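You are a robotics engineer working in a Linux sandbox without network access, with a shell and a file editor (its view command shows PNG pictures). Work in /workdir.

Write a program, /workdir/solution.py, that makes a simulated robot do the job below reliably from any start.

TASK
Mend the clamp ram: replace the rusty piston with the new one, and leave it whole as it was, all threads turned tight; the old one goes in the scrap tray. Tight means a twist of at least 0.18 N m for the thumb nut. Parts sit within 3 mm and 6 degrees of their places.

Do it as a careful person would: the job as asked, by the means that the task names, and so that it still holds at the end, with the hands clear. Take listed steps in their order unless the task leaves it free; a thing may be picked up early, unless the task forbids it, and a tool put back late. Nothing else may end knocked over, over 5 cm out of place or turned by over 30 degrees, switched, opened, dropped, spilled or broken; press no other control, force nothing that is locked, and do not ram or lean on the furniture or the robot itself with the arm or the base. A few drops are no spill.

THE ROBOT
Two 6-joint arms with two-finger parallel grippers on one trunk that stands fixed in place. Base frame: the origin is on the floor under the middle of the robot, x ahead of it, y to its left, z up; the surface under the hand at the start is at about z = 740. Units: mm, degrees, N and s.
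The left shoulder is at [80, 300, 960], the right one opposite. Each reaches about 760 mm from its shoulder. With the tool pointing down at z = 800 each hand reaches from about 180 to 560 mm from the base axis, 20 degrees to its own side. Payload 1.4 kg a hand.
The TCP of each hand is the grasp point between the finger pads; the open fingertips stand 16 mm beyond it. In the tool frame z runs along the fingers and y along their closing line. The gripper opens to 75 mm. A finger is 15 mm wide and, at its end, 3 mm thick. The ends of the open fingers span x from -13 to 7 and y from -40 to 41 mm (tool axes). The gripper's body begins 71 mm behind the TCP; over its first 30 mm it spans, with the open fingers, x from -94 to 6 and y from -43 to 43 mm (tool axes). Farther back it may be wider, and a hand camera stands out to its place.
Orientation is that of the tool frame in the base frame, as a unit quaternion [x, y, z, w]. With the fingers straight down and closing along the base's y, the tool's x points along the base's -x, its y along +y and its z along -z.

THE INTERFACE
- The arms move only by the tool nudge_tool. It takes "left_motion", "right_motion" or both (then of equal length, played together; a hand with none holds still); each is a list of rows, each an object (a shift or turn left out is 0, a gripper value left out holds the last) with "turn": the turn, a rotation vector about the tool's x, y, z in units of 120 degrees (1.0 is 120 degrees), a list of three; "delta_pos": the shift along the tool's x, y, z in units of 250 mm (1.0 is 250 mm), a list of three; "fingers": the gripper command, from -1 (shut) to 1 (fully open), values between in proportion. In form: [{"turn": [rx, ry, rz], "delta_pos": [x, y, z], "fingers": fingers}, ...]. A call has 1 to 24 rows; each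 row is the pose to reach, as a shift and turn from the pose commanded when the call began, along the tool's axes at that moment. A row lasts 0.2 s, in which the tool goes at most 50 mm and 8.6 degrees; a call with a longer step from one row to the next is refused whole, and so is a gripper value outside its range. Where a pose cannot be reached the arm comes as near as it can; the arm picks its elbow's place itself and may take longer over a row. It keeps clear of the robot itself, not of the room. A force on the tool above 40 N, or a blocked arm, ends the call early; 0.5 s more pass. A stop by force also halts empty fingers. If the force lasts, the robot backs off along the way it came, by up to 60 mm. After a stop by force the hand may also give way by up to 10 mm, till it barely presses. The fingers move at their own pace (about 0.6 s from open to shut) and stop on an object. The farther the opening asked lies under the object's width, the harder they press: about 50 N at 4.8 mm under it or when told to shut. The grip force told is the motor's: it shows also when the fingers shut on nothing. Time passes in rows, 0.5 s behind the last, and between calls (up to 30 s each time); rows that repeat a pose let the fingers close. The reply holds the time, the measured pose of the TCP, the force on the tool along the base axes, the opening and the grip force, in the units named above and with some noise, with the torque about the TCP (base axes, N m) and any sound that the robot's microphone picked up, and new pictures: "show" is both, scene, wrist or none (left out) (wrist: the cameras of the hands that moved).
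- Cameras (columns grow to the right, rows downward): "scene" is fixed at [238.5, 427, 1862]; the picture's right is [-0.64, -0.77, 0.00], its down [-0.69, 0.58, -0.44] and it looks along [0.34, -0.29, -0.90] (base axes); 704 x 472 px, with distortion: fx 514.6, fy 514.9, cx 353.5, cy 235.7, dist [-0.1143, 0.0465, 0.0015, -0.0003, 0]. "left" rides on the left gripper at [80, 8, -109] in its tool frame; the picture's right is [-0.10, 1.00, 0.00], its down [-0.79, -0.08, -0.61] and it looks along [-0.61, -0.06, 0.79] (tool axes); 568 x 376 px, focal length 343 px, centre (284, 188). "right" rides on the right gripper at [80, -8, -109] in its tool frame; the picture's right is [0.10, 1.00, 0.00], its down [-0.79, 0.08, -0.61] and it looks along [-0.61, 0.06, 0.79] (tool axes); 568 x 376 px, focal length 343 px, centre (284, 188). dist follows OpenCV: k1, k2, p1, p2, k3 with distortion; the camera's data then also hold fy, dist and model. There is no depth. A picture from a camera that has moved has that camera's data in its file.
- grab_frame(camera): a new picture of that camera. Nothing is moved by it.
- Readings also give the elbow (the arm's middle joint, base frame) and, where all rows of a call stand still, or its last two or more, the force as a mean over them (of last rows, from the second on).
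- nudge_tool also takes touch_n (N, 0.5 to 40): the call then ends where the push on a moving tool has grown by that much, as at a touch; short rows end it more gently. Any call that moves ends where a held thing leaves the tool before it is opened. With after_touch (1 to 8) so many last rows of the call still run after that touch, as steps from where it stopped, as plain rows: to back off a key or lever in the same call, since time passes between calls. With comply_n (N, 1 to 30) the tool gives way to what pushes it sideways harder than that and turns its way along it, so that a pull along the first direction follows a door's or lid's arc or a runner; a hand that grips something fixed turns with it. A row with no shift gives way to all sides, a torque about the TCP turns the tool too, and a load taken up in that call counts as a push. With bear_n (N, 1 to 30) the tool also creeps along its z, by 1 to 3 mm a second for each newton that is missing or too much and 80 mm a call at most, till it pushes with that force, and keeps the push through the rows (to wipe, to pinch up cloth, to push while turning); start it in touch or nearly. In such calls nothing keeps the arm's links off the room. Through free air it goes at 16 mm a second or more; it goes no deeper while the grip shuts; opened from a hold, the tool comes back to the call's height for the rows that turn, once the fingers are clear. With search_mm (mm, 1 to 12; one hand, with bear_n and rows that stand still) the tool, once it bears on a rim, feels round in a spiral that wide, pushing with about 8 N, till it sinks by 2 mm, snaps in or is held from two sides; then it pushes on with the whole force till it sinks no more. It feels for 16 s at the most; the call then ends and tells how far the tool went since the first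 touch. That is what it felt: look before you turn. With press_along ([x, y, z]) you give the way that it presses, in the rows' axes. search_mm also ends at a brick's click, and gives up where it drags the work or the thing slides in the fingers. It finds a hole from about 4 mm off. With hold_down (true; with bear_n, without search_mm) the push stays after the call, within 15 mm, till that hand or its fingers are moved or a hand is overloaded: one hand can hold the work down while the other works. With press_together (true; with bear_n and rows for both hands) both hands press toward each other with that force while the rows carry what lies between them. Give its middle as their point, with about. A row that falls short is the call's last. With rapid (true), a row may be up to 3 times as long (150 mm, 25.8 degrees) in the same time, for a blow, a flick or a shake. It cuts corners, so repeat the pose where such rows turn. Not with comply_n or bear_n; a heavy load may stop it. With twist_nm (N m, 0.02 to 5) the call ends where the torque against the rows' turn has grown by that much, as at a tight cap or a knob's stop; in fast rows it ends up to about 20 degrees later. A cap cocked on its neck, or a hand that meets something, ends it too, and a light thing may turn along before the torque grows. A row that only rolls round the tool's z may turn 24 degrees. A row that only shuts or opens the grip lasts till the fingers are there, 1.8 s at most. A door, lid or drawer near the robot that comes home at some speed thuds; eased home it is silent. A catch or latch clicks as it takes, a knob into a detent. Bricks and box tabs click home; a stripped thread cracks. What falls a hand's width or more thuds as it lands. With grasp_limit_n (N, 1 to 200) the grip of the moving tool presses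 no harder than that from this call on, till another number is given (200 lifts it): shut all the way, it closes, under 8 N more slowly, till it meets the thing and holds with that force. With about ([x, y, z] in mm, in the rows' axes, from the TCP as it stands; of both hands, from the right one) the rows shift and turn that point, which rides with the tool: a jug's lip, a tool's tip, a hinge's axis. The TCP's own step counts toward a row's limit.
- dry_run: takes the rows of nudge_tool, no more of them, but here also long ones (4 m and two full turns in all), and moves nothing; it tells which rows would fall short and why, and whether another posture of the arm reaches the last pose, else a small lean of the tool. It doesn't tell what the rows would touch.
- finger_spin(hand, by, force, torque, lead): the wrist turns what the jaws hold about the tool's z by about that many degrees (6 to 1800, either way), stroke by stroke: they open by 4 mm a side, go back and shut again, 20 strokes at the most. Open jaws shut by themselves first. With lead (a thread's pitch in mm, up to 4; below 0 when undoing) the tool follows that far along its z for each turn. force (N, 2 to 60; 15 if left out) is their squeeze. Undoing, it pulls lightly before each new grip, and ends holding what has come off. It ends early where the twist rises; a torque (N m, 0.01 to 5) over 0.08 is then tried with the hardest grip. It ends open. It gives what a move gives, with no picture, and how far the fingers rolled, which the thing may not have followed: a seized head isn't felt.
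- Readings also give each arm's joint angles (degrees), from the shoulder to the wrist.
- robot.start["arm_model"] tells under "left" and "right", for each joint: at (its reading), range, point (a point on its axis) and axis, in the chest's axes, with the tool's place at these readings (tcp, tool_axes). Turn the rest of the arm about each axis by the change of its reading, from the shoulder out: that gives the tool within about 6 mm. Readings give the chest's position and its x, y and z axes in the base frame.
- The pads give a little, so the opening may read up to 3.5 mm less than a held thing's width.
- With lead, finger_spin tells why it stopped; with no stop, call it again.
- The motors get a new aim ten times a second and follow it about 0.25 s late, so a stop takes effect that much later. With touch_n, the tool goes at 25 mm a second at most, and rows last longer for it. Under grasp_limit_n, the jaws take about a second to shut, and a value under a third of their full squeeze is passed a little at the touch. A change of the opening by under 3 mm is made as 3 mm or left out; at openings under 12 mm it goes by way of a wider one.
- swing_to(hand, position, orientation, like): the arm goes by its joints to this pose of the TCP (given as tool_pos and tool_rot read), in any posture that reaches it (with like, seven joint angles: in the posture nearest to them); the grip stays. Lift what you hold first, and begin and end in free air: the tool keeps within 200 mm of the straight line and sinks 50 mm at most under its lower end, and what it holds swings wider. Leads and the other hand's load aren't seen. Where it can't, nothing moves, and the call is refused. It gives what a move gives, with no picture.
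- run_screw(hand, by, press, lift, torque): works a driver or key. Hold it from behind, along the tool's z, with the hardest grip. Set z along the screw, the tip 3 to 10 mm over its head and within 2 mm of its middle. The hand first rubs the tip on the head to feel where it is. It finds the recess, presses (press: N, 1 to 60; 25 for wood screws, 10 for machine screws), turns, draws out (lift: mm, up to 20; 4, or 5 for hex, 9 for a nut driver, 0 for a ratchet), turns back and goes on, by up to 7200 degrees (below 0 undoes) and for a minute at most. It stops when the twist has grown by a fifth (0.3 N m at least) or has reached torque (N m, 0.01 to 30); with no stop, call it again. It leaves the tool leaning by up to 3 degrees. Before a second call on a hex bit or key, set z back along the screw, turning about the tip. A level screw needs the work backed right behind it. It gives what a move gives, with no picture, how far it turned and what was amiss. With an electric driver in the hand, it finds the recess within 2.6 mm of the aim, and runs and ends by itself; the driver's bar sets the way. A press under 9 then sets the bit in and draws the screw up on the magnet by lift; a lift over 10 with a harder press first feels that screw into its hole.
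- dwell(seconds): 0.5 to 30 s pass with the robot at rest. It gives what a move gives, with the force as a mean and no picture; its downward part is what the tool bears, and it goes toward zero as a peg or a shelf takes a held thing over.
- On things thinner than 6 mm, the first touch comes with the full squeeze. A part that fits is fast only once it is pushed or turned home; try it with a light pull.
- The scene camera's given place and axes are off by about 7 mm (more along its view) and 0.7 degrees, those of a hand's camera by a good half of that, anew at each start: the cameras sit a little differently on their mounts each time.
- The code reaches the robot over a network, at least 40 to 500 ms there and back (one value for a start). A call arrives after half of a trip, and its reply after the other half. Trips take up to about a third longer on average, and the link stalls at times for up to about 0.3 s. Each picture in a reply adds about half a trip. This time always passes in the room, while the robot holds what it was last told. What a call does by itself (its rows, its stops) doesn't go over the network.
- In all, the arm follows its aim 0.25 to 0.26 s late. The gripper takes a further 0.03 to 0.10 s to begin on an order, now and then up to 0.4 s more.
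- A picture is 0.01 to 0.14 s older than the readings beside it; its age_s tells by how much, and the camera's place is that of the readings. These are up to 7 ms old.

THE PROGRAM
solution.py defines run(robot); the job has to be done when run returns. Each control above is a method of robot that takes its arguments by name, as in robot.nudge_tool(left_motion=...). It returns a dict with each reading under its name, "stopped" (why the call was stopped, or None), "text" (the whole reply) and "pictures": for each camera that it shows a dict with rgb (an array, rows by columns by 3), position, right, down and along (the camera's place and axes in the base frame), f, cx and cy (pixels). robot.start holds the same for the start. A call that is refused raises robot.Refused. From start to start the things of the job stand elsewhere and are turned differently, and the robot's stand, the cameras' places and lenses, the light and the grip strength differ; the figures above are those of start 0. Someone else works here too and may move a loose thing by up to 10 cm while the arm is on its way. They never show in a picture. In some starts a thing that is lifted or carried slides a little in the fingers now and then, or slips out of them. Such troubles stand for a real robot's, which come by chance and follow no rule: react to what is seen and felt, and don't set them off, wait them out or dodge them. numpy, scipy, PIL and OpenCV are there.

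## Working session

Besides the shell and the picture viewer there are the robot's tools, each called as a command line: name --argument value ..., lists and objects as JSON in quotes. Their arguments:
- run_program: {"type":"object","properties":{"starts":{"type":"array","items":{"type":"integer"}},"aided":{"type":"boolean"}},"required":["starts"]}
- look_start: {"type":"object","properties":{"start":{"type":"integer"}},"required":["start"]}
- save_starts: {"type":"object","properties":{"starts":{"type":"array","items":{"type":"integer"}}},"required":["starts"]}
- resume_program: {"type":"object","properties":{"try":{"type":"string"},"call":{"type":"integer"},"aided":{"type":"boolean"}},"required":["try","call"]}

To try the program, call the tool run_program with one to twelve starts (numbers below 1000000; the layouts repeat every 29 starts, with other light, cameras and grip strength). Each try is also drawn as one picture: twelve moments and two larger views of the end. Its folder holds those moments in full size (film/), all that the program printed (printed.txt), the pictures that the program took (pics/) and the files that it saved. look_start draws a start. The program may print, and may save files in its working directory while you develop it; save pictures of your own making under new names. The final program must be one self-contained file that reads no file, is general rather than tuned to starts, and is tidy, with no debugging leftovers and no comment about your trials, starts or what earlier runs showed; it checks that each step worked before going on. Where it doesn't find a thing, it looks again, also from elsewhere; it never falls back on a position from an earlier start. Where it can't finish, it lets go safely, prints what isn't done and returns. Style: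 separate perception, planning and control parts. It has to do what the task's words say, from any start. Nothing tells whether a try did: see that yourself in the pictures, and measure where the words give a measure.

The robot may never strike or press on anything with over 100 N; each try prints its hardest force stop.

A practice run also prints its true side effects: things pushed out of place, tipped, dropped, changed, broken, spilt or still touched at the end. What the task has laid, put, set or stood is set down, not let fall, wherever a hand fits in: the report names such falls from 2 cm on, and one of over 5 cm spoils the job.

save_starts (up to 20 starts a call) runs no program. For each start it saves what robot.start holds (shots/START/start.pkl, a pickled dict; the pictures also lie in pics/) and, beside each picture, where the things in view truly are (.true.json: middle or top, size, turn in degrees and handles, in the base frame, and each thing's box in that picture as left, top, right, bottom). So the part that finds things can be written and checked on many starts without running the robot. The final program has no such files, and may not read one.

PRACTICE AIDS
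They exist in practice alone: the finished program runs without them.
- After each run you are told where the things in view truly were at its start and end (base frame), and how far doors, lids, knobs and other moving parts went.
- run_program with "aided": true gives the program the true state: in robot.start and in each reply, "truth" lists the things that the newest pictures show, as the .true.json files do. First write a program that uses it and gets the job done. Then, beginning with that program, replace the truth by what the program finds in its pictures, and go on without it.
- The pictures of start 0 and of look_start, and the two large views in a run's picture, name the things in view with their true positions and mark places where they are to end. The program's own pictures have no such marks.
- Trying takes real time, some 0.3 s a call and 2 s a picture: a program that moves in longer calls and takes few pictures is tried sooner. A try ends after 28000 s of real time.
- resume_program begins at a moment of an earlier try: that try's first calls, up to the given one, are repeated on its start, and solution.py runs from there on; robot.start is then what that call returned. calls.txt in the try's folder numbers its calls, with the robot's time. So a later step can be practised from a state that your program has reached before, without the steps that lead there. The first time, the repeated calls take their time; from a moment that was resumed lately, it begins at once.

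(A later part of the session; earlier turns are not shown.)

```bash
cd /workdir/runs/014_start7; grep -v "rapid\|hold ch" printed.txt | cut -c1-135 | sed -n '1,135p'
```

```text
[1] 2.0 l nudge 7   p [310.8 369.6 259.4] F [2.5 0.  1.5] Tz 0.08 w 75.0 0.0  
[2] 4.2 r nudge 8   p [ 308.6 -370.   257.9] F [6.3 0.2 3.3] Tz -0.08 w 75.0 0.1  
ram [440. -20. 752.] 0.0 tray [  48. -304.    0.]
[4] 8.0 l nudge 12   p [-94.9  78.4 246.4] F [-4.7  3.8 -3.1] Tz -0.06 w 75.0 0.0  
[5]   fit ram 0.63 454 [0.45 0.4  0.34 0.08 0.09 0.12]
   sight left [ -1.16 -40.2    3.01  -2.54  -1.94   1.95]
[6] 11.3 l nudge 9   p [-96.1   1.4 214.8] F [-2.7  3.9 -1.9] Tz -0.06 w 75.0 0.2  
[7]   fit ram 0.65 475 [0.45 0.34 0.24 0.09 0.11 0.12]
   sight left [-0.89  0.15 -0.92  0.03 -0.17 -0.05]
[8] 15.6 l nudge 14   p [-30.2  88.8 213.7] F [-3.   0.1 -1. ] Tz 0.06 w 75.0 0.1  
[9]   fit ram 0.69 408 [0.29 0.36 0.27 0.09 0.09 0.1 ]
   sight left [ 0.81 -0.24  0.16 -0.05 -0.16  0.  ]
[10] 19.4 l nudge 13   p [-97.8 263.2 213.8] F [ 2.7 -1.2  1.8] Tz -0.04 w 75.0 0.0  
[11]   fit ram 0.71 434 [0.79 0.72 0.6  0.15 0.1  0.15]
   sight left [ 0.21 -0.01  0.75 -0.17 -0.22  0.02]
cand 0.7 [ 165. -218.    0.]
[11]   fit new piston 0.02 1 [9.05 4.44 1.95 0.7  0.7  1.  ]
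[11]   fit new piston 0.03 2 [7.16 5.75 1.87 0.7  0.7  1.  ]
[11]   fit new piston 0.0 0 [4.94 4.09 1.88 0.7  0.7  1.  ]
[11]   fit new piston 0.14 17 [2.64 3.73 1.83 0.7  0.7  1.  ]
[11]   fit new piston 0.0 0 [10.  10.   2.   0.7  0.7  1. ]
cand 0.53 [ 216. -269.    0.]
[11]   fit new piston 0.0 0 [3.86 5.01 1.85 0.7  0.7  1.  ]
[11]   fit new piston 0.04 2 [9.47 4.09 1.88 0.7  0.7  1.  ]
[11]   fit new piston 0.0 0 [4.41 5.48 1.87 0.7  0.7  1.  ]
[11]   fit new piston 0.0 0 [5.72 6.77 1.95 0.7  0.7  1.  ]
[11]   fit new piston 0.0 0 [4.03 5.22 1.86 0.7  0.7  1.  ]
cand 0.39 [105. -80.   0.]
[11]   fit new piston 0.18 16 [4.79 6.25 1.88 0.69 0.68 1.  ]
[11]   fit new piston 0.1 11 [3.44 4.02 1.79 0.69 0.68 1.  ]
[11]   fit new piston 0.06 4 [4.83 6.35 1.89 0.69 0.68 1.  ]
[11]   fit new piston 0.1 11 [3.51 4.23 1.79 0.68 0.67 1.  ]
[11]   fit new piston 0.03 2 [6.2  8.09 2.   0.7  0.7  1.  ]
cand 0.36 [  0. 214.   0.]
[11]   fit new piston 0.66 154 [0.88 0.37 1.38 0.23 0.45 1.  ]
[11]   fit new piston 0.38 87 [1.47 0.53 1.91 0.29 0.66 1.  ]
[11]   fit new piston 0.38 88 [1.36 0.61 1.89 0.31 0.64 1.  ]
[11]   fit new piston 0.93 215 [0.82 0.33 1.16 0.17 0.36 1.  ]
      true new piston [ 10. 210.  64.] 91.0 0 mine [ 12.3 210.1  62.5] -0.0 0.0
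PICK rubber pad left -30.0 16.0
[12] 25.7 l nudge 11  55.4 p [ -4.2   5.  201.5] F [-4.9  4.1 -2.3] Tz -0.04 w 55.0 0.0  
[13]   fit ram 0.67 215 [0.27 0.18 0.3  0.08 0.13 0.13]
   sight left [-0.65 -0.51 -0.81  0.22  0.22  0.02]
[14] 28.0 l nudge 6   p [ -1.9   1.2 167.1] F [ 3.6 -3.3  0.7] Tz -0.03 w 55.0 0.0  
[15]   fit ram 0.74 277 [0.16 0.11 0.19 0.06 0.08 0.1 ]
   sight left [ 0.28 -0.43 -0.13  0.03 -0.05 -0.02]
[16] 29.3 l nudge 1   p [ -2.    0.8 166.6] F [ 5.4 -4.   1. ] Tz -0.06 w 55.0 0.0  
[17] 30.0 l nudge 1   p [ -3.5   1.1 165.4] F [ 5.6 -3.9  1.8] Tz -0.06 w 55.0 0.1  
[18] 30.8 l nudge 1   p [ -4.4   1.9 166.9] F [-0.9  1.1 -2.8] Tz -0.01 w 55.0 0.0  
[19] 31.6 l nudge 1   p [ -2.6   1.2 167. ] F [ 2.9 -2.8  0.9] Tz 0.04 w 55.0 0.0  
[20] 32.4 l nudge 1   p [ -2.7   1.2 167.1] F [ 4.1 -4.1  0.6] Tz 0.0 w 55.0 0.0  
[21] 33.1 l nudge 1   p [ -2.7   1.2 167.1] F [ 4.7 -2.9  1.3] Tz 0.04 w 55.0 0.1  
[22] 33.9 l nudge 1   p [ -3.5   1.6 165.1] F [ 4.9 -4.2  1.5] Tz 0.03 w 55.0 0.0  
[23] 34.7 l nudge 1   p [ -2.9   1.6 168.9] F [-5.9  4.5 -2.2] Tz -0.0 w 55.0 0.1  
[24] 36.4 l nudge 2  0 p [ -2.8   1.8 168.9] F [-2.6  1.4 -0.6] Tz 0.02 w 32.5 50.3  
[25] 38.6 l nudge 8   p [ -3.    2.4 198.5] F [-2.4  0.8 -1.3] Tz 0.03 w 32.5 49.6  
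[26]   fit ram 0.67 192 [0.37 0.22 0.32 0.11 0.22 0.14]
   sight left [ 0.    0.14 -0.4   0.06  0.19  0.05]
[26]   fit rubber pad 0.89 66 [0.57 0.13 1.16 0.45 0.62 0.97]
      true rubber pad [  0.   0. 186.] -90.0 0 mine [ -0.2   0.4 186.8] -119.81 0.2
[27] 42.6 l nudge 14   p [-52.9 154.1  64.4] F [-0.1  0.3  0.9] Tz -0.01 w 32.5 50.2  
[28]   fit ram 0.54 70 [1.21 2.43 1.87 0.67 0.45 0.61]
[28]   fit rubber pad 0.88 65 [0.49 0.12 0.99 0.41 0.52 0.98]
      true rubber pad [-52. 152.  53.] -120.0 1 mine [-51.  151.4  53.5] -149.8 0.11
[29] 44.7 l nudge 6   p [-51.5 153.7  32.2] F [ 0.5 -0.3  0.9] Tz -0.01 w 32.5 49.9  
[30] 46.7 l nudge 9 {'touch_n': 4}  p [-51.9 154.   23.6] F [ 1.9 -1.9  0.1] Tz -0.03 w 32.5 49.6 stopped in row 7 (left hand): the for
rest 0.16
[31] 47.8 l nudge 2  55.4 p [-53.1 154.4  23.6] F [ 0.2 -0.1 -0.2] Tz 0.02 w 55.5 0.1  
[32] 49.8 l nudge 7   p [-56.3 155.8  63.3] F [-0.9  0.2 -2.5] Tz -0.0 w 55.5 0.0  
[33]   fit ram 0.68 214 [0.7  1.14 0.96 0.44 0.26 0.34]
   sight left [-2.02  0.18  0.93  0.54 -0.73  0.34]
[33]   fit rubber pad 0.95 104 [0.22 0.36 0.58 0.36 0.36 1.  ]
      true rubber pad [-52. 151.  12.] -120.0 0 mine [-51.7 151.2  12.9] -149.89 0.0
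CHECKPOINT pad call 33
[34] 56.3 l nudge 19  36.4 p [ 19.1  37.7 166.2] F [0.2 0.3 1.5] Tz 0.06 w 36.5 0.0  
[35]   fit ram 0.66 406 [0.17 0.14 0.19 0.06 0.06 0.08]
   sight left [ 1.04 -0.08 -0.36 -0.03  0.04  0.16]
[36] 58.9 l nudge 7   p [ 10.7  43.2 147.4] F [-4.2  1.7  3.9] Tz -0.02 w 36.4 0.1  
[37]   fit ram 0.69 431 [0.15 0.13 0.16 0.05 0.06 0.07]
   sight left [ 1.21 -1.13  0.49 -0.15 -0.27 -0.12]
[38] 60.2 l nudge 1   p [ 11.6  42.5 147.8] F [ 5.8 -2.9  7.3] Tz 0.01 w 36.4 0.0  
[39] 61.0 l nudge 1   p [ 11.1  42.7 147.2] F [-1.6 -0.4  5.2] Tz -0.01 w 36.3 0.0  
[40] 61.7 l nudge 1   p [ 11.1  42.7 147.2] F [-1.4  0.8  5.1] Tz -0.05 w 36.3 0.1  
[41] 62.5 l nudge 1   p [ 11.1  42.7 147.2] F [-2.  -0.5  5.6] Tz -0.07 w 36.4 0.1  
[42] 63.3 l nudge 1   p [ 11.1  42.7 147.2] F [-1.6  0.4  5. ] Tz -0.04 w 36.4 0.1  
[43] 64.1 l nudge 1   p [ 11.1  42.7 147.2] F [-1.2  0.9  6.1] Tz -0.1 w 36.4 0.0  
[44] 64.8 l nudge 1   p [ 11.   42.9 147.3] F [-2.7  1.9  4.5] Tz -0.07 w 36.4 0.0  
[45] 65.6 l nudge 1   p [ 11.   42.8 147.3] F [-4.4  2.1  4. ] Tz -0.12 w 36.4 0.1  
[46] 66.4 l nudge 1   p [ 11.1  42.7 147.3] F [-3.9  2.1  3.5] Tz -0.07 w 36.4 0.1  
[47] 67.2 l nudge 1   p [ 10.8  42.6 147.3] F [-4.3  2.   3.6] Tz -0.01 w 36.4 0.1  
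[72] 151.0 l nudge 6   p [ 25.1  35.4 165.8] F [ 2.5 -1.6  1.6] Tz -0.01 w 36.8 0.1  
PICK left thumb nut left -60.0 16.0
[73] 156.0 l nudge 18  47.4 p [  0.8  47.6 162.6] F [ 7.1 -4.   1.2] Tz -0.02 w 47.8 0.1  
[74]   fit ram 0.53 229 [0.18 0.25 0.31 0.07 0.09 0.11]
   sight left [-1.81  0.91  0.35  0.19 -0.06 -0.25]
[75] 158.1 l nudge 5   p [ -1.   47.3 140.1] F [ 0.1 -0.5  2.3] Tz -0.02 w 47.8 0.0  
[76]   fit ram 0.55 252 [0.15 0.22 0.23 0.07 0.08 0.1 ]
   sight left [ 0.02  0.08 -0.22 -0.04  0.14  0.11]
[77] 159.4 l nudge 1   p [ -3.2  48.2 137.4] F [-2.2  0.7  1.4] Tz 0.02 w 47.8 0.2  
[78] 160.2 l nudge 1   p [ -3.7  48.1 136.4] F [-2.   0.5  0.3] Tz 0.02 w 47.8 0.0  
[79] 160.9 l nudge 1   p [ -2.   49.3 136.7] F [-0.4 -0.6 -0.5] Tz 0.05 w 47.8 0.0  
[80] 161.7 l nudge 1   p [ -1.3  48.9 137.6] F [-1.4  1.1 -2.7] Tz 0.01 w 47.8 0.0  
[81] 163.4 l nudge 2  0 p [ -2.   48.7 137.7] F [-0.6 -0.3 -0.8] Tz 0.02 w 24.1 50.0  
[82] 165.6 l nudge 8   p [ -2.3  49.1 138.6] F [ -5.3   2.8 -13.2] Tz 0.05 w 24.1 50.1  
[83]   fit ram 0.53 204 [0.24 0.22 0.27 0.08 0.12 0.11]
   sight left [ 1.07 -1.36 -0.49 -0.01 -0.01 -0.21]
[83]   fit left thumb nut 0.85 47 [0.66 0.16 0.94 0.66 0.83 1.01]
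      true left thumb nut [  0.  45. 125.] -156.0 0 mine [  0.   45.6 126.3] -150.34 1.11
[84] 171.5 l nudge 24   p [-51.9 268.7  89.8] F [ 1.1 -0.2  0.9] Tz -0.02 w 23.8 49.8  
[85] 172.5 l nudge 2   p [-52.  268.9  65.9] F [0.7 0.5 1.5] Tz -0.04 w 23.8 50.2  
[86]   fit ram 0.0 0 [4. 4. 4. 1. 1. 1.]
[86]   fit left thumb nut 0.53 30 [0.57 0.18 0.84 0.66 0.85 1.02]
      true left thumb nut [-50. 270.  50.] -59.0 4 mine [-50.2 271.4  52.3] -44.8 0.43
[87] 174.7 l nudge 7   p [-38.2 270.5  44.5] F [-1.6  0.1  5.4] Tz 0.1 w 23.8 50.0  
[88] 176.7 l nudge 14 {'touch_n': 4}  p [-33.6 272.6  44. ] F [ 0.2 -0.3  0.6] Tz 0.04 w 23.8 49.9 stopped in row 7 (left hand): the fo
rest 22.16
[89] 177.8 l nudge 2  47.4 p [-33.6 272.1  44. ] F [ 0.  -1.3 -0.1] Tz 0.04 w 47.8 0.0  
[90] 179.6 l nudge 6   p [-39.1 270.6  79.9] F [ 0.2 -0.2 -1.7] Tz 0.01 w 47.8 0.1  
[91]   fit ram 0.0 0 [4. 4. 4. 1. 1. 1.]
[91]   fit left thumb nut 0.2 20 [1.66 1.1  1.82 0.68 0.69 1.  ]
[91]   fit left thumb nut 0.06 6 [1.67 1.12 1.87 0.69 0.7  1.  ]
[91]   fit left thumb nut 0.19 19 [1.29 1.21 1.72 0.68 0.66 1.  ]
[91]   fit left thumb nut 0.21 21 [1.61 1.06 1.78 0.68 0.68 1.  ]
[91]   fit left thumb nut 0.19 19 [1.67 1.11 1.83 0.68 0.69 1.  ]
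CHECKPOINT nut0 call 91
[92] 184.3 l nudge 12   p [-144.2  359.9  261.9] F [ 0.2 -1.4 -1.9] Tz 0.05 w 47.8 0.1  
[93] 187.1 r nudge 11   p [-97.5 -72.8 244.2] F [-2.6 -3.2 -3.6] Tz 0.05 w 75.0 0.0  
[94]   fit ram 0.31 173 [1.39 1.51 1.47 0.35 0.26 0.28]
[95] 189.9 r nudge 8   p [-31.6 -89.3 215.3] F [-3.  -1.4 -0.8] Tz 0.01 w 75.0 0.1  
[96]   fit ram 0.2 80 [0.98 3.99 1.49 0.64 0.28 0.56]
[97] 194.0 r nudge 14   p [-92.2  -3.1 216.8] F [5.  3.9 1.3] Tz 0.08 w 75.0 0.1  
[98]   fit ram 0.18 112 [1.35 1.25 1.04 0.46 0.26 0.36]
[99] 199.2 r nudge 17  36.4 p [ -1.5 -41.1 167.4] F [6.3 5.3 1.1] Tz 0.0 w 36.0 0.1  
[101] 201.3 r nudge 7   p [ -0.5 -41.  131.3] F [1.3 2.7 1.7] Tz 0.04 w 36.0 0.1  
[125] 278.3 r nudge 5   p [ -0.6 -41.1 166.8] F [-5.9 -4.5 -2.1] Tz -0.04 w 36.0 0.0  
```

View /workdir/runs/014_start7/film.png

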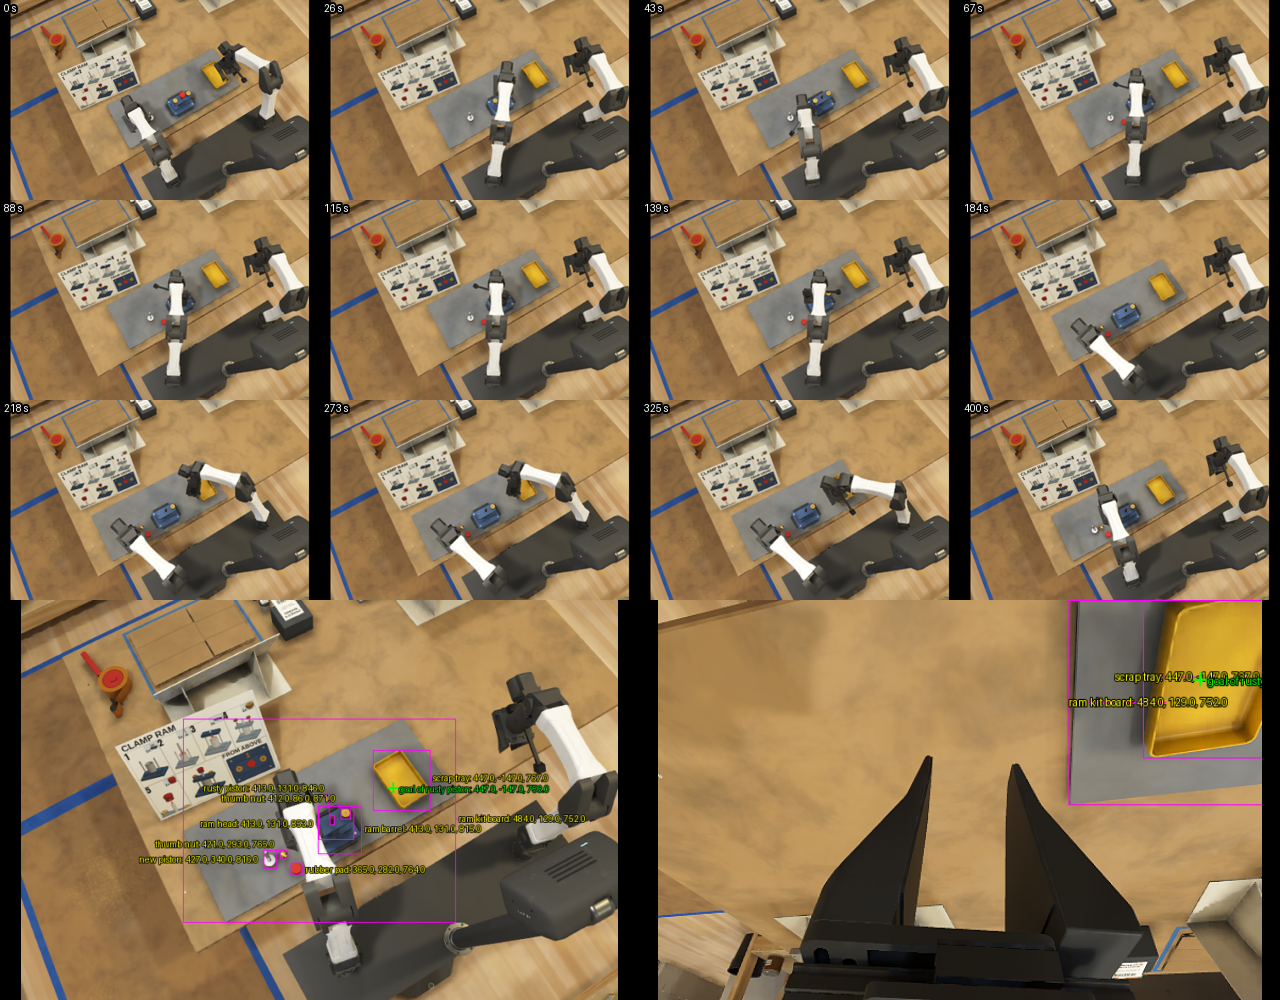

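```bash
cd /workdir/dev; wc -l *.py; cat mk.sh; cat a_geom.py b_model.py
```

```text
   150 a_geom.py
    80 b_model.py
    14 ba.py
    64 ba1.py
    16 ba2.py
    31 ba3.py
    38 base.py
   291 c_see.py
    16 crop.py
   287 d_plan.py
    51 dbg.py
    22 e1.py
    28 e2.py
    17 e3.py
   112 e_arm.py
   262 f_job.py
    65 fing.py
    54 geo1.py
    27 k1.py
    29 k2.py
    12 k3.py
    16 k4.py
    42 kin.py
    10 lg.py
    15 mont.py
    31 ov.py
    21 reach.py
    14 t1.py
    13 t2.py
    21 t3.py
    10 t4.py
    12 t5.py
   110 trk.py
     4 x0.py
    14 x1.py
    14 x2.py
  2013 total
cat a_geom.py b_model.py c_see.py d_plan.py e_arm.py f_job.py dbg.py "$@" > ../solution.py
"""Mend the clamp ram: strip it, swap the rusty piston for the new one, and build it up again.

All places are kept in the ram's own frame (origin under its middle, on the board; y along its head).
The hand cameras fit solid models to their pictures, which both finds the parts and calibrates the arms.
"""
import functools

import cv2
import numpy as np
from scipy.spatial.transform import Rotation

# ======================================================================================================
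# Geometry
# ======================================================================================================

UP = np.array([0.0, 0.0, 1.0])


def turn(vector):
    """Rotation matrix of a rotation vector given in degrees."""
    return cv2.Rodrigues(np.radians(np.asarray(vector, float)))[0]


def turn_vector(R):
    return np.degrees(Rotation.from_matrix(R).as_rotvec())


def pose(R=None, p=(0, 0, 0)):
    T = np.eye(4)
    if R is not None:
        T[:3, :3] = R
    T[:3, 3] = p
    return T


def inverse(T):
    return pose(T[:3, :3].T, -T[:3, :3].T @ T[:3, 3])


def apply(T, points):
    return np.asarray(points, float) @ T[:3, :3].T + T[:3, 3]


def shifted(T, shift):
    return pose(T[:3, :3], T[:3, 3] + shift)


def twist_pose(x):
    return pose(turn(x[3:]), x[:3])


def difference(A, B):
    """Shift (mm) and turn (degrees) that take pose B to pose A, along the outer frame's axes."""
    return np.r_[A[:3, 3] - B[:3, 3], turn_vector(A[:3, :3] @ B[:3, :3].T)]


def moved(T, x):
    return pose(turn(x[3:]) @ T[:3, :3], T[:3, 3] + x[:3])


def length(v):
    return float(np.linalg.norm(v))


def wrap(angle, period=360.0):
    return (angle + period / 2) % period - period / 2


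def heading_of(T):
    return float(np.degrees(np.arctan2(T[1, 0], T[0, 0])))


def tilt_of(T):
    return float(np.degrees(np.arccos(np.clip(T[2, 2], -1, 1))))


def hand_axes(heading, lean=0.0):
    """Fingers down with the camera behind them, facing `heading`, tips swung forward by `lean`."""
    return turn([0, 0, heading]) @ turn([0, -lean, 0]) @ np.diag([-1.0, 1.0, -1.0])


def ramp(x, low, high):
    return np.clip((x - low) / (high - low), 0, 1)


class Solid:
    """An upright box or cylinder of one colour. The edges of a `blind` solid are not looked for."""

    def __init__(self, is_round, centre, half, heights, colour, blind=False):
        self.is_round, self.colour, self.blind = is_round, colour, blind
        self.centre = np.array([centre[0], centre[1], sum(heights) / 2])
        self.half = np.array([half[0], half[1], (heights[1] - heights[0]) / 2])

    def distance(self, points):
        d = np.abs(points - self.centre) - self.half
        if self.is_round:
            d = np.c_[np.linalg.norm(points[:, :2] - self.centre[:2], axis=1) - self.half[0], d[:, 2]]
        return np.linalg.norm(np.maximum(d, 0), axis=1) + np.minimum(d.max(1), 0)

    def entry(self, origin, rays):
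        """Depth (infinite at a miss) and face number where each ray enters the solid."""
        o = origin - self.centre
        with np.errstate(all="ignore"):
            a, b = (-self.half - o) / rays, (self.half - o) / rays
            near, far = np.minimum(a, b), np.maximum(a, b)
            if self.is_round:
                square, mixed = (rays[:, :2] ** 2).sum(1), rays[:, :2] @ o[:2]
                root = np.sqrt(mixed ** 2 - square * (o[:2] @ o[:2] - self.half[0] ** 2))
                near[:, :2], far[:, :2] = ((-mixed - root) / square)[:, None], ((root - mixed) / square)[:, None]
            depth = near.max(1)
            return np.where((depth < far.min(1)) & (depth > 0), depth, np.inf), near.argmax(1)

    def edges(self, eye, gap):
        """Points `gap` apart on the edges and on the outline seen from `eye`, and their tangents."""
        points, tangents, lines = [], [], []
        if self.is_round:
            radius = self.half[0]
            t = np.linspace(0, 2 * np.pi, max(12, int(2 * np.pi * radius / gap)), endpoint=False)
            for z in (-self.half[2], self.half[2])[self.colour == "hole":]:
                points.append(np.c_[radius * np.cos(t), radius * np.sin(t), np.full(len(t), z)])
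                tangents.append(np.c_[-np.sin(t), np.cos(t), 0 * t])
            e = eye[:2] - self.centre[:2]
            if length(e) > radius:
                for side in (-1, 1):
                    a = np.arctan2(e[1], e[0]) + side * np.arccos(radius / length(e))
                    lines.append((radius * np.array([np.cos(a), np.sin(a), 0]), 2))
        else:
            for axis in range(3):
                for signs in ((0, 1, 1), (0, 1, -1), (0, -1, 1), (0, -1, -1)):
                    lines.append((np.roll(signs, axis) * self.half, axis))
        for middle, axis in lines:
            count = max(2, int(2 * self.half[axis] / gap))
            t = (2 * (np.arange(count) + 0.5) / count - 1) * self.half[axis]
            points.append(middle + np.outer(t, np.eye(3)[axis]))
            tangents.append(np.tile(np.eye(3)[axis], (count, 1)))
        return np.vstack(points) + self.centre, np.vstack(tangents)


def block(half_x, half_y, bottom, top, colour, at=(0, 0), blind=False):
    return Solid(False, at, (half_x, half_y), (bottom, top), colour, blind)


def drum(radius, bottom, top, colour, at=(0, 0), blind=False):
    return Solid(True, at, (radius, radius), (bottom, top), colour, blind)


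def hole(radius, level, at=(0, 0)):
    return drum(radius, level - 0.02, level + 0.02, "hole", at)


# ======================================================================================================
# What the things are like (mm; each from its own foot)
# ======================================================================================================

STUD_Y, STUD_TOP, BARREL_TOP, BORE_FLOOR = 45.0, 127.0, 96.0, 30.0
HEAD_SPIGOT, HEAD_HEIGHT, NUT_HEIGHT, PAD_HEIGHT, PISTON_HEIGHT = 6.0, 20.8, 17.7, 25.0, 128.0
HEAD_SEAT = BARREL_TOP - HEAD_SPIGOT
NUT_SEAT = HEAD_SEAT + HEAD_HEIGHT
ROD_TOP = BORE_FLOOR + PISTON_HEIGHT
PAD_SEAT = 144.3

BARREL = [block(53.3, 73.3, 0, 14.8, "blue"), block(26.7, 57.1, 14.8, 27.5, "blue"),
          drum(23.75, 27.5, BARREL_TOP, "steel"), block(10, 4, 16, 26, "brass", (36, 0), blind=True)]
for _s in (-1, 1):
    BARREL += [drum(2.85, 27.5, STUD_TOP, "steel", (0, _s * STUD_Y)),
               drum(4, 14.8, 18, "steel", (42.1, _s * 60)), drum(4, 14.8, 18, "steel", (-42.1, _s * 60)),
               block(6.5, 54.5, 0, 11.8, "dark", (_s * 61.5, 0), blind=True),
               block(39.5, 6.5, 0, 11.8, "dark", (0, _s * 81.5), blind=True)]
BARREL += [hole(20.95, BARREL_TOP)]
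HEAD = [block(24.93, 57.4, HEAD_SPIGOT, HEAD_HEIGHT, "blue"), drum(19, 0, HEAD_SPIGOT, "blue", blind=True),
        hole(6.45, HEAD_HEIGHT), hole(3.4, HEAD_HEIGHT, (0, STUD_Y)), hole(3.4, HEAD_HEIGHT, (0, -STUD_Y))]
NUT = [drum(7.2, 0, 6.9, "brass"), drum(12.77, 6.9, NUT_HEIGHT, "brass"), hole(3.25, NUT_HEIGHT)]
PAD = [drum(14.75, 0, 16.4, "red"), drum(16.85, 16.4, 23.1, "red"), drum(14.5, 23.1, PAD_HEIGHT, "red", blind=True)]
OLD_PISTON, NEW_PISTON = ([drum(19, 0, 20.5, colour), drum(5.9, 20.5, 125.7, colour),
                           drum(4.45, 125.7, PISTON_HEIGHT, colour)] for colour in ("rust", "steel"))
NEW_PISTON += [drum(19.02, 3.7, 16.3, "ring")]
TRAY, TRAY_FLOOR = [block(55, 85, 0, 30, "yellow")], 4.0
BOARD_LEVEL, BOARD = 752.0, block(160, 410, -12, 0, "grey", (70, 0))
PITCH, THREAD_LENGTH = 1.0, 6.0

# The hand cameras in the tool frame, and one finger's outline from its root to its tip and back.
MOUNT = {hand: pose(Rotation.from_matrix([[-0.0975 * side, -0.787, -0.6092], [0.9952, -0.077 * side, -0.0597 * side],
                                          [0, -0.6121, 0.7908]]).as_matrix(), (80, 7.8 * side, -109.1))
         for hand, side in (("left", 1), ("right", -1))}
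FINGER = np.array([[6, 23.49, -49], [6, 20.71, -42], [6, 16.49, -32], [6, 11.42, -20], [6, 7.36, -10], [6, 5.64, 0],
                   [6, 4.19, 8], [6, 2.74, 16], [6, -0.03, 16], [-4.78, -0.03, 16], [-12.74, 0.07, 8],
                   [-19.68, 0.17, 0], [-29.04, 0.9, -10], [-38.03, 1.5, -20], [-46.8, 2.07, -30]])
PINCH, FULL_OPENING = np.array([-2.0, 0.0, 8.0]), 75.0



class Part:
    """A loose part: its shape, how it is gripped, its seat on the ram, and where it is known to be."""

    def __init__(self, name, solids, width, grip_height, seat=None, guided=0.0, is_round=True):
        self.name, self.solids, self.width, self.grip_height = name, solids, width, grip_height
        self.seat, self.guided, self.is_round = seat and pose(p=seat), guided, is_round
        self.height = max(solid.centre[2] + solid.half[2] for solid in solids)
        self.radius = max(solid.half[0] if solid.is_round else length(solid.half[:2]) for solid in solids)
        self.pose, self.seated = self.seat, seat is not None

    @property
    def body(self):
        return self.solids, self.pose


class Scene:
    """What is known of the things. `guided` is how far above its seat a part is still on its rod or in its bore."""

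    def __init__(self):
        self.pad = Part("rubber pad", PAD, 33.4, 17.5, (0, 0, PAD_SEAT), ROD_TOP - PAD_SEAT)
        self.nuts = [Part(f"{name} thumb nut", NUT, 25.4, 14.0, (0, y, NUT_SEAT), STUD_TOP - NUT_SEAT)
                     for name, y in (("left", STUD_Y), ("right", -STUD_Y))]
        self.head = Part("ram head", HEAD, 49.8, 14.5, (0, 0, HEAD_SEAT), ROD_TOP - HEAD_SEAT, is_round=False)
        self.old, self.new = (Part(name, solids, 11.4, 106.0, (0, 0, BORE_FLOOR), BARREL_TOP - BORE_FLOOR)
                              for name, solids in (("rusty piston", OLD_PISTON), ("new piston", NEW_PISTON)))
        self.tray = Part("scrap tray", TRAY, 110.0, 0.0, is_round=False)
        self.new.pose, self.new.seated = None, False
        self.parts = [self.pad, *self.nuts, self.head, self.old, self.new, self.tray]

    def ram(self, but=None):
        return [(BARREL, np.eye(4))] + [part.body for part in self.parts if part.seated and part is not but]

    def loose(self, but=None):
        return [part.body for part in self.parts if not part.seated and part.pose is not None and part is not but]

    def bodies(self, but=None):
        return self.ram(but) + self.loose(but)
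```

```bash
cd /workdir/dev; cat e_arm.py f_job.py
```

```text
# ======================================================================================================
# Control
# ======================================================================================================


class Setback(Exception):
    """A step did not work; the job looks again and goes on from what it finds."""


class Arm:
    """One arm, moved in the ram's frame.

    The joints are soft, so the posture commanded (`aim`) leads the one wanted (`want`) by their friction, by a
    slowly learnt `bias`, and by a `trim` that holds a resting joint where it is and fades as the joint moves on.
    """

    DRAG = np.array([0.2, 0.5, 0.3, 0.25, 0.25, 0.15])

    def __init__(self, robot, hand):
        self.robot, self.hand = robot, hand
        self.kinematics = Kinematics(robot.start, hand)
        self.model = Calibration(self.kinematics, pose(p=-BOARD_LEVEL * UP))
        self.mount, self.part, self.hold, self.doubt = MOUNT[hand], None, None, None
        self.take(robot.start)
        self.want, (self.side, self.bias, self.trim) = self.q, np.zeros((3, 6))

    @property
    def aim(self):
        return self.want + self.DRAG * self.side + self.bias + self.trim

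    def take(self, reply):
        """Keep the readings of a reply."""
        name, self.reply = self.hand + "_", reply
        read = pose(Rotation.from_quat(reply[name + "tool_rot"]).as_matrix(), reply[name + "tool_pos"])
        self.q = self.kinematics.solve(read, np.array(reply[name + "joint angles"])[JOINTS])[0]
        self.opening, self.squeeze = reply[name + "grip_width"], reply[name + "grip_force"]
        self.force = self.model.base[:3, :3] @ reply[name + "contact_force"]
        self.torque = self.model.base[:3, :3] @ reply[name + "torque"]

    @property
    def tool(self):
        return self.model.forward(self.q)

    def play(self, postures, opening=None, free=True, **options):
        """Run through joint postures, a row each. Returns why it ended early, or None.

        After a free move the next one starts from where the arm is; else from where it was meant to be.
        """
        stop, origin = None, self.q
        for first in range(0, len(postures), 24):
            start, rows, before = inverse(self.kinematics.forward(self.aim)), [], self.q
            for i, q in enumerate(postures[first:first + 24], first):
                self.side = np.clip(self.side + (q - self.want) / 0.08, -1, 1)
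                self.want, self.trim = q, self.trim * np.exp(-((q - self.want) / 0.7) ** 2 - np.abs(q - self.want) / 2)
                step = start @ self.kinematics.forward(self.aim)
                rows.append({"turn": (turn_vector(step[:3, :3]) / 120).tolist(),
                             "delta_pos": (step[:3, 3] / 250).tolist()})
                if opening is not None:
                    rows[-1]["fingers"] = float(np.clip(2 * opening / FULL_OPENING - 1, -1, 1))
            self.take(self.robot.nudge_tool(**{self.hand + "_motion": rows}, **options))
            stop = self.reply["stopped"] or next((key for key in self.reply if "out of reach" in key), None)
            played = [] if stop else np.array(postures[first:first + 24])[:-1] + self.q - self.want
            self.model.follow(before, list(played) + [self.q])
            dbg_call(self, 'nudge', options, opening, len(rows))  # DBG
            if stop:
                self.want, self.side, self.trim = self.q, np.zeros(6), np.zeros(6)
                return stop
        if free:
            learnt = 0.3 * (self.want + self.trim - self.q) * (np.abs(self.q - origin) > 3)
            self.want, self.bias, self.trim = self.q, self.bias + learnt, self.want + self.trim - self.q - learnt
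        return None

    def spaced(self, path, pace, sweep=6.0):
        """Postures along a path of postures, at most `pace` mm and `sweep` degrees a row, easing in and out."""
        path = np.array([self.want] + list(path))
        poses = [self.kinematics.forward(q) for q in path]
        steps = [difference(b, a) for a, b in zip(poses, poses[1:])]
        cost = np.array([max(length(s[:3]) / pace, length(s[3:]) / sweep, np.abs(d).max() / (sweep + 1), 1e-3)
                         for s, d in zip(steps, np.diff(path, axis=0))])
        marks = np.r_[0, np.cumsum(cost)]
        count = int(np.ceil(marks[-1])) + (2 if marks[-1] > 1.5 else 0)
        speeds = np.minimum(1, np.minimum(np.arange(1, count + 1), np.arange(count, 0, -1)) / 3)
        at = np.cumsum(speeds) / speeds.sum() * marks[-1]
        return list(np.array([np.interp(at, marks, joint) for joint in path.T]).T)

    def go(self, goal, opening=None, pace=20, **options):
        """Move the tool straight to a pose."""
        return self.play(self.spaced(straight(self.model, self.want, goal), pace), opening, **options)

    def grip(self, opening, **options):
        return self.play([self.want] * 2, opening, free=False, **options)

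    def settle(self, goal, point=(0, 0, 0), slack=(0.5, 1.0), tries=10):
        """Work the joints through their friction till the tool's `point` is within `slack` (sideways, in height)."""
        for _ in range(tries):
            miss = apply(goal, point) - apply(self.tool, point)
            if length(miss[:2]) < slack[0] and abs(miss[2]) < slack[1]:
                return True
            step = self.model.solve(goal, self.q)[0] - self.q
            if self.play(self.spaced([self.want + 0.8 * step * (np.abs(step) > 0.04)], 15)):
                break
        return False

    def picture(self):
        picture = Picture(self.robot.grab_frame(camera=self.hand)["pictures"][self.hand])
        self.q = picture.q = self.kinematics.solve(picture.told_pose @ inverse(MOUNT[self.hand]), self.q)[0]
        picture.hide_hand(self.mount, self.opening)
        picture.camera = self.tool @ self.mount
        dbg_picture(self, picture)  # DBG
        return picture


class Job:
    """The steps of the repair."""

    def __init__(self, robot):
        self.robot, self.scene = robot, Scene()
        self.arms = {hand: Arm(robot, hand) for hand in ("left", "right")}
        self.in_the_way = set()

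    @property
    def models(self):
        return {hand: arm.model for hand, arm in self.arms.items()}

    # ---- getting about ----

    def travel(self, arm, goal, opening=None):
        points = hand_points(round(max(arm.opening, opening or 0)))
        if arm.part:
            points = np.vstack([points] + [apply(arm.hold, solid.edges(UP, 8)[0]) for solid in arm.part.solids])
        path = route(arm.model, arm.want, goal, points, self.scene.bodies(but=arm.part))
        stop = arm.play(arm.spaced(path, 25 if arm.part else 35), opening)
        if stop:
            raise Setback(f"the {arm.hand} arm was stopped on its way: {stop}")

    def stand_by(self, arm):
        side = 1 if arm.hand == "left" else -1
        self.travel(arm, arm.model.base @ pose(hand_axes(15 * side, 10), (310, 370 * side, 1010)))
        self.in_the_way.discard(arm)

    def use(self, hand):
        """Make room for one arm to work, and return it."""
        arm = self.arms[hand]
        for other in self.in_the_way - {arm}:
            self.stand_by(other)
        self.in_the_way.add(arm)
        if arm.model.sightings < 2:
            self.calibrate(arm)
        return arm

    def watcher(self, arm):
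        """Bring the other hand's camera to where it sees the top of the ram from the side."""
        other = self.arms["left" if arm.hand == "right" else "right"]
        self.travel(other, sideline(other.model, 130 * UP, 1 if other.hand == "left" else -1))
        self.in_the_way.add(other)
        return other

    # ---- looking ----

    def look(self, arm):
        """Take a picture; calibrate by the ram where it shows, and measure what the hands hold."""
        picture = arm.picture()
        holders = [holder for holder in self.arms.values() if holder.part]
        for holder in holders:
            holder.part.pose = holder.tool @ holder.hold
        fit = fit_camera(picture, self.scene.ram(), self.scene.loose(), arm.mount, arm.model.sightings < 2)
        if fit:
            dbg('   sight', arm.hand, difference(picture.camera @ inverse(arm.mount), arm.tool))  # DBG
            arm.model.add(picture.q, picture.camera @ inverse(arm.mount), fit.covariance)
        for holder in holders:
            if holder is arm:
                picture.camera = arm.tool @ arm.mount
            if holder is arm or fit:
                self.measure_hold(holder, picture)
        return picture

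    def measure_hold(self, arm, picture):
        tool, part = arm.tool, arm.part
        doubt = arm.doubt + np.diag(np.square([0.5, 0.3, 0.5, 0.2, 0.4, 0.2]))
        fingers = finger_bodies(tool, arm.opening) if picture.q is not arm.q else []
        found, fit = fit_part(picture, part, tool @ arm.hold, self.scene.bodies(but=part) + fingers,
                              tool @ pose(p=PINCH), doubt)
        dbg('   hold change', difference(found, tool @ arm.hold))  # DBG
        if fit.share > 0.45:
            arm.hold, arm.doubt = inverse(tool) @ found, fit.covariance
        part.pose = tool @ arm.hold
        dbg_true(self, part)  # DBG

    def find_ram(self):
        picture = Picture(self.robot.grab_frame(camera="scene")["pictures"]["scene"])
        picture.camera = picture.told_pose
        region, yaws = (100, -600, 900, 700, BOARD_LEVEL), range(-90, 90, 10)
        ram = candidates(picture, self.scene.ram(), region, yaws, 4)[0][1]
        for arm in self.arms.values():
            arm.model = Calibration(arm.kinematics, inverse(ram))
        trays = candidates(picture, [(TRAY, np.eye(4))], region, yaws, 4)
        self.scene.tray.pose = inverse(ram) @ trays[0][1] if trays else None
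        dbg('ram', ram[:3, 3], heading_of(ram), 'tray', trays and self.scene.tray.pose[:3, 3])  # DBG

    def calibrate(self, arm):
        for swing, distance in ((0, 340), (35, 300), (-35, 300)):
            self.travel(arm, viewpoint(arm.model, 80 * UP, distance, swing))
            self.look(arm)

    def spot(self, picture, part, guess):
        """Fit a part that stands on the board, and keep its pose if it is there."""
        best = None
        for shift in ((0, 0), (8, 0), (-8, 0), (0, 9), (0, -9)):
            start = shifted(guess, (picture.camera[:3, :2] @ shift) * [1, 1, 0])
            found, fit = fit_part(picture, part, start, self.scene.bodies(but=part), pose(p=start[:3, 3]),
                                  [10, 10, 2, 0.7, 0.7, 1 if part.is_round else 10], (12, 8, 5, 3, 2, 2))
            if best is None or fit.found > best[1].found:
                best = found, fit
            if fit.share > 0.7:
                break
        found, fit = best
        if fit.share < 0.5 or fit.found < 15:
            return False
        part.pose = pose(turn([0, 0, heading_of(found)]), found[:3, 3])
        dbg_true(self, part)  # DBG
        return True

    def search(self, part):
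        arm = self.use("left")
        for target in ((60, 250, 0), (120, 60, 0), (60, 380, 0)):
            self.travel(arm, viewpoint(arm.model, np.array(target), 400))
            picture = self.look(arm)
            for score, guess in candidates(picture, [(part.solids, np.eye(4))], (-120, -440, 260, 440, 0)):
                dbg('cand', score, guess[:3, 3])  # DBG
                if self.spot(picture, part, guess):
                    return
        raise Setback(f"the {part.name} was not found")

    # ---- handling ----

    def jolt(self):
        for model in self.models.values():
            model.jolt()

    def pick(self, part, goal=None, rise=0.0):
        plan = best_grasp(self.models, self.scene, part, goal, rise)
        arm = self.use(plan[0])
        hand, hold, tool = best_grasp({arm.hand: arm.model}, self.scene, part, goal, rise)
        place = tool @ hold
        dbg('PICK', part.name, hand, heading_of(tool[:, 1:]) - 90, 180 - tilt_of(tool))  # DBG
        if not part.seated:
            self.travel(arm, viewpoint(arm.model, apply(part.pose, part.height / 3 * UP), 260 + part.height / 2))
            if not self.spot(self.look(arm), part, part.pose):
                raise Setback("not there")
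            place = pose(place[:3, :3] if part.is_round else part.pose[:3, :3], part.pose[:3, 3])
        self.travel(arm, shifted(place @ inverse(hold), (part.height - part.grip_height + 25) * UP), room_for(part))
        for pace in (10, 0):
            picture = self.look(arm)
            if not part.seated:
                if not self.spot(picture, part, part.pose):
                    raise Setback("not there")
                place = pose(place[:3, :3] if part.is_round else part.pose[:3, :3], part.pose[:3, 3])
            if pace:
                arm.go(place @ inverse(hold), pace=pace)
        arm.settle(place @ inverse(hold), PINCH, (1.0, 1.2))
        arm.hold = inverse(arm.tool) @ place
        arm.hold[1, 3] = hold[1, 3]
        arm.doubt = np.diag(np.square([2, 0.5, 2, 0.7, 1.5, 1]))
        arm.grip(0)
        self.jolt()
        arm.part, guided, part.seated = part, part.guided * part.seated, False
        arm.go(shifted(place @ inverse(hold), (guided + 18) * UP), pace=6)
        self.look(arm)
        return arm

    def lower(self, arm, place, touch, depth=6.0):
        """Lower the held part toward `place` till it bears; returns how far above it it came to rest."""
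        arm.go(shifted(tool_for(arm, place), -depth * UP), pace=3, touch_n=touch)
        return (arm.tool @ arm.hold)[2, 3] - place[2, 3]

    def release(self, arm):
        part, arm.part = arm.part, None
        part.pose = arm.tool @ arm.hold
        arm.grip(room_for(part))
        arm.go(shifted(arm.tool, (part.height - part.grip_height + 35) * UP), pace=10)

    def set_down(self, arm, tool):
        part, place = arm.part, tool @ arm.hold
        self.travel(arm, shifted(tool, 40 * UP))
        self.look(arm)
        arm.go(shifted(tool_for(arm, place), 10 * UP), pace=8)
        dbg('rest', self.lower(arm, place, 4, 10))  # DBG
        self.release(arm)
        self.spot(self.look(arm), part, part.pose)

    def park(self, part):
        arm = self.pick(part)
        self.set_down(arm, next(parking_places(arm.model, self.scene, part, arm.hold)))

    def scrap(self):
        place = shifted(self.scene.tray.pose, TRAY_FLOOR * UP)
        arm = self.pick(self.scene.old, place, 40)
        self.set_down(arm, best_stance(arm.model, arm.part, arm.hold, place, 40, self.scene.bodies(but=arm.part))[1])

    def bring(self, part):
        arm = self.pick(part, part.seat, part.guided)
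        tool = best_stance(arm.model, part, arm.hold, part.seat, part.guided + 15, self.scene.bodies(but=part))[1]
        eyes = [arm, self.watcher(arm)]
        self.travel(arm, shifted(tool, (part.guided + 15) * UP))
        return arm, eyes

    def align(self, arm, eyes, level):
        part = arm.part
        for attempt in range(4):
            for eye in eyes:
                self.look(eye)
            goal = tool_for(arm, shifted(part.seat, level * UP))
            miss = difference(goal @ arm.hold, arm.tool @ arm.hold)
            dbg('   align miss', miss)  # DBG
            if length(miss[:2]) < 0.8 and abs(miss[2]) < 3 and length(miss[3:]) < 1:
                break
            arm.settle(goal, arm.hold[:3, 3], (0.5, 1.5), 6)

    def fit_in(self, part):
        arm, eyes = self.bring(part)
        dbg_checkpoint('over_' + part.name[:3], self)  # DBG
        self.align(arm, eyes, part.guided + 4)
        if part is self.scene.head:
            dbg('rest', self.lower(arm, shifted(part.seat, 35 * UP), 8, 0))  # DBG
            self.align(arm, eyes, 35)
        seat = shifted(part.seat, THREAD_LENGTH * UP * (part in self.scene.nuts))
        for touch in (8, 12, 16):
            rest = self.lower(arm, seat, touch, 8)
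            dbg('rest', rest)  # DBG
            self.look(eyes[1])
            if rest < 2:
                break
        else:
            raise Setback("stuck")
        self.release(arm)
        self.jolt()
        part.pose, part.seated = seat, True
        self.look(eyes[1])
        dbg_true(self, part)  # DBG

    def stroke(self, arm, nut, tools, height, **options):
        """Grip the nut, turn it through the tool poses, let go and turn back."""
        q, path = arm.want, []
        for tool in tools:
            q = arm.model.solve(shifted(tool, height * UP), q)[0]
            path.append(q)
        there, back = path[2:-1:2] + [path[-1]], path[-3:0:-2] + [path[0]]
        arm.play([path[0]] * 2 + there + [path[-1]], 0, free=False, rapid=True, **options)
        arm.play([path[-1]] * 2 + back, nut.width + 11, rapid=True)

    def unscrew(self, nut):
        arm = self.use(best_strokes(self.models, self.scene, nut)[0])
        tools = best_strokes({arm.hand: arm.model}, self.scene, nut)[1]
        self.travel(arm, shifted(tools[0], 35 * UP), nut.width + 11)
        self.look(arm)
        arm.go(tools[0], pace=8)
        self.look(arm)
        arm.settle(tools[0], PINCH, (1.0, 1.2))
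        rise = PITCH * (len(tools) - 1) / 36
        for height in np.arange(0, THREAD_LENGTH + 0.5, rise):
            self.stroke(arm, nut, tools, min(height + rise / 2, THREAD_LENGTH))
        nut.pose = shifted(nut.seat, THREAD_LENGTH * UP)
        self.jolt()
        arm.go(shifted(arm.tool, 30 * UP), pace=10)


def tool_for(arm, place):
    """The tool pose that has the held part at `place`; a round part keeps its present turn."""
    now = arm.tool @ arm.hold
    if arm.part.is_round:
        place = pose(turn(np.degrees(np.cross(now[:3, 2], UP))) @ now[:3, :3], place[:3, 3])
    return place @ inverse(arm.hold)
```

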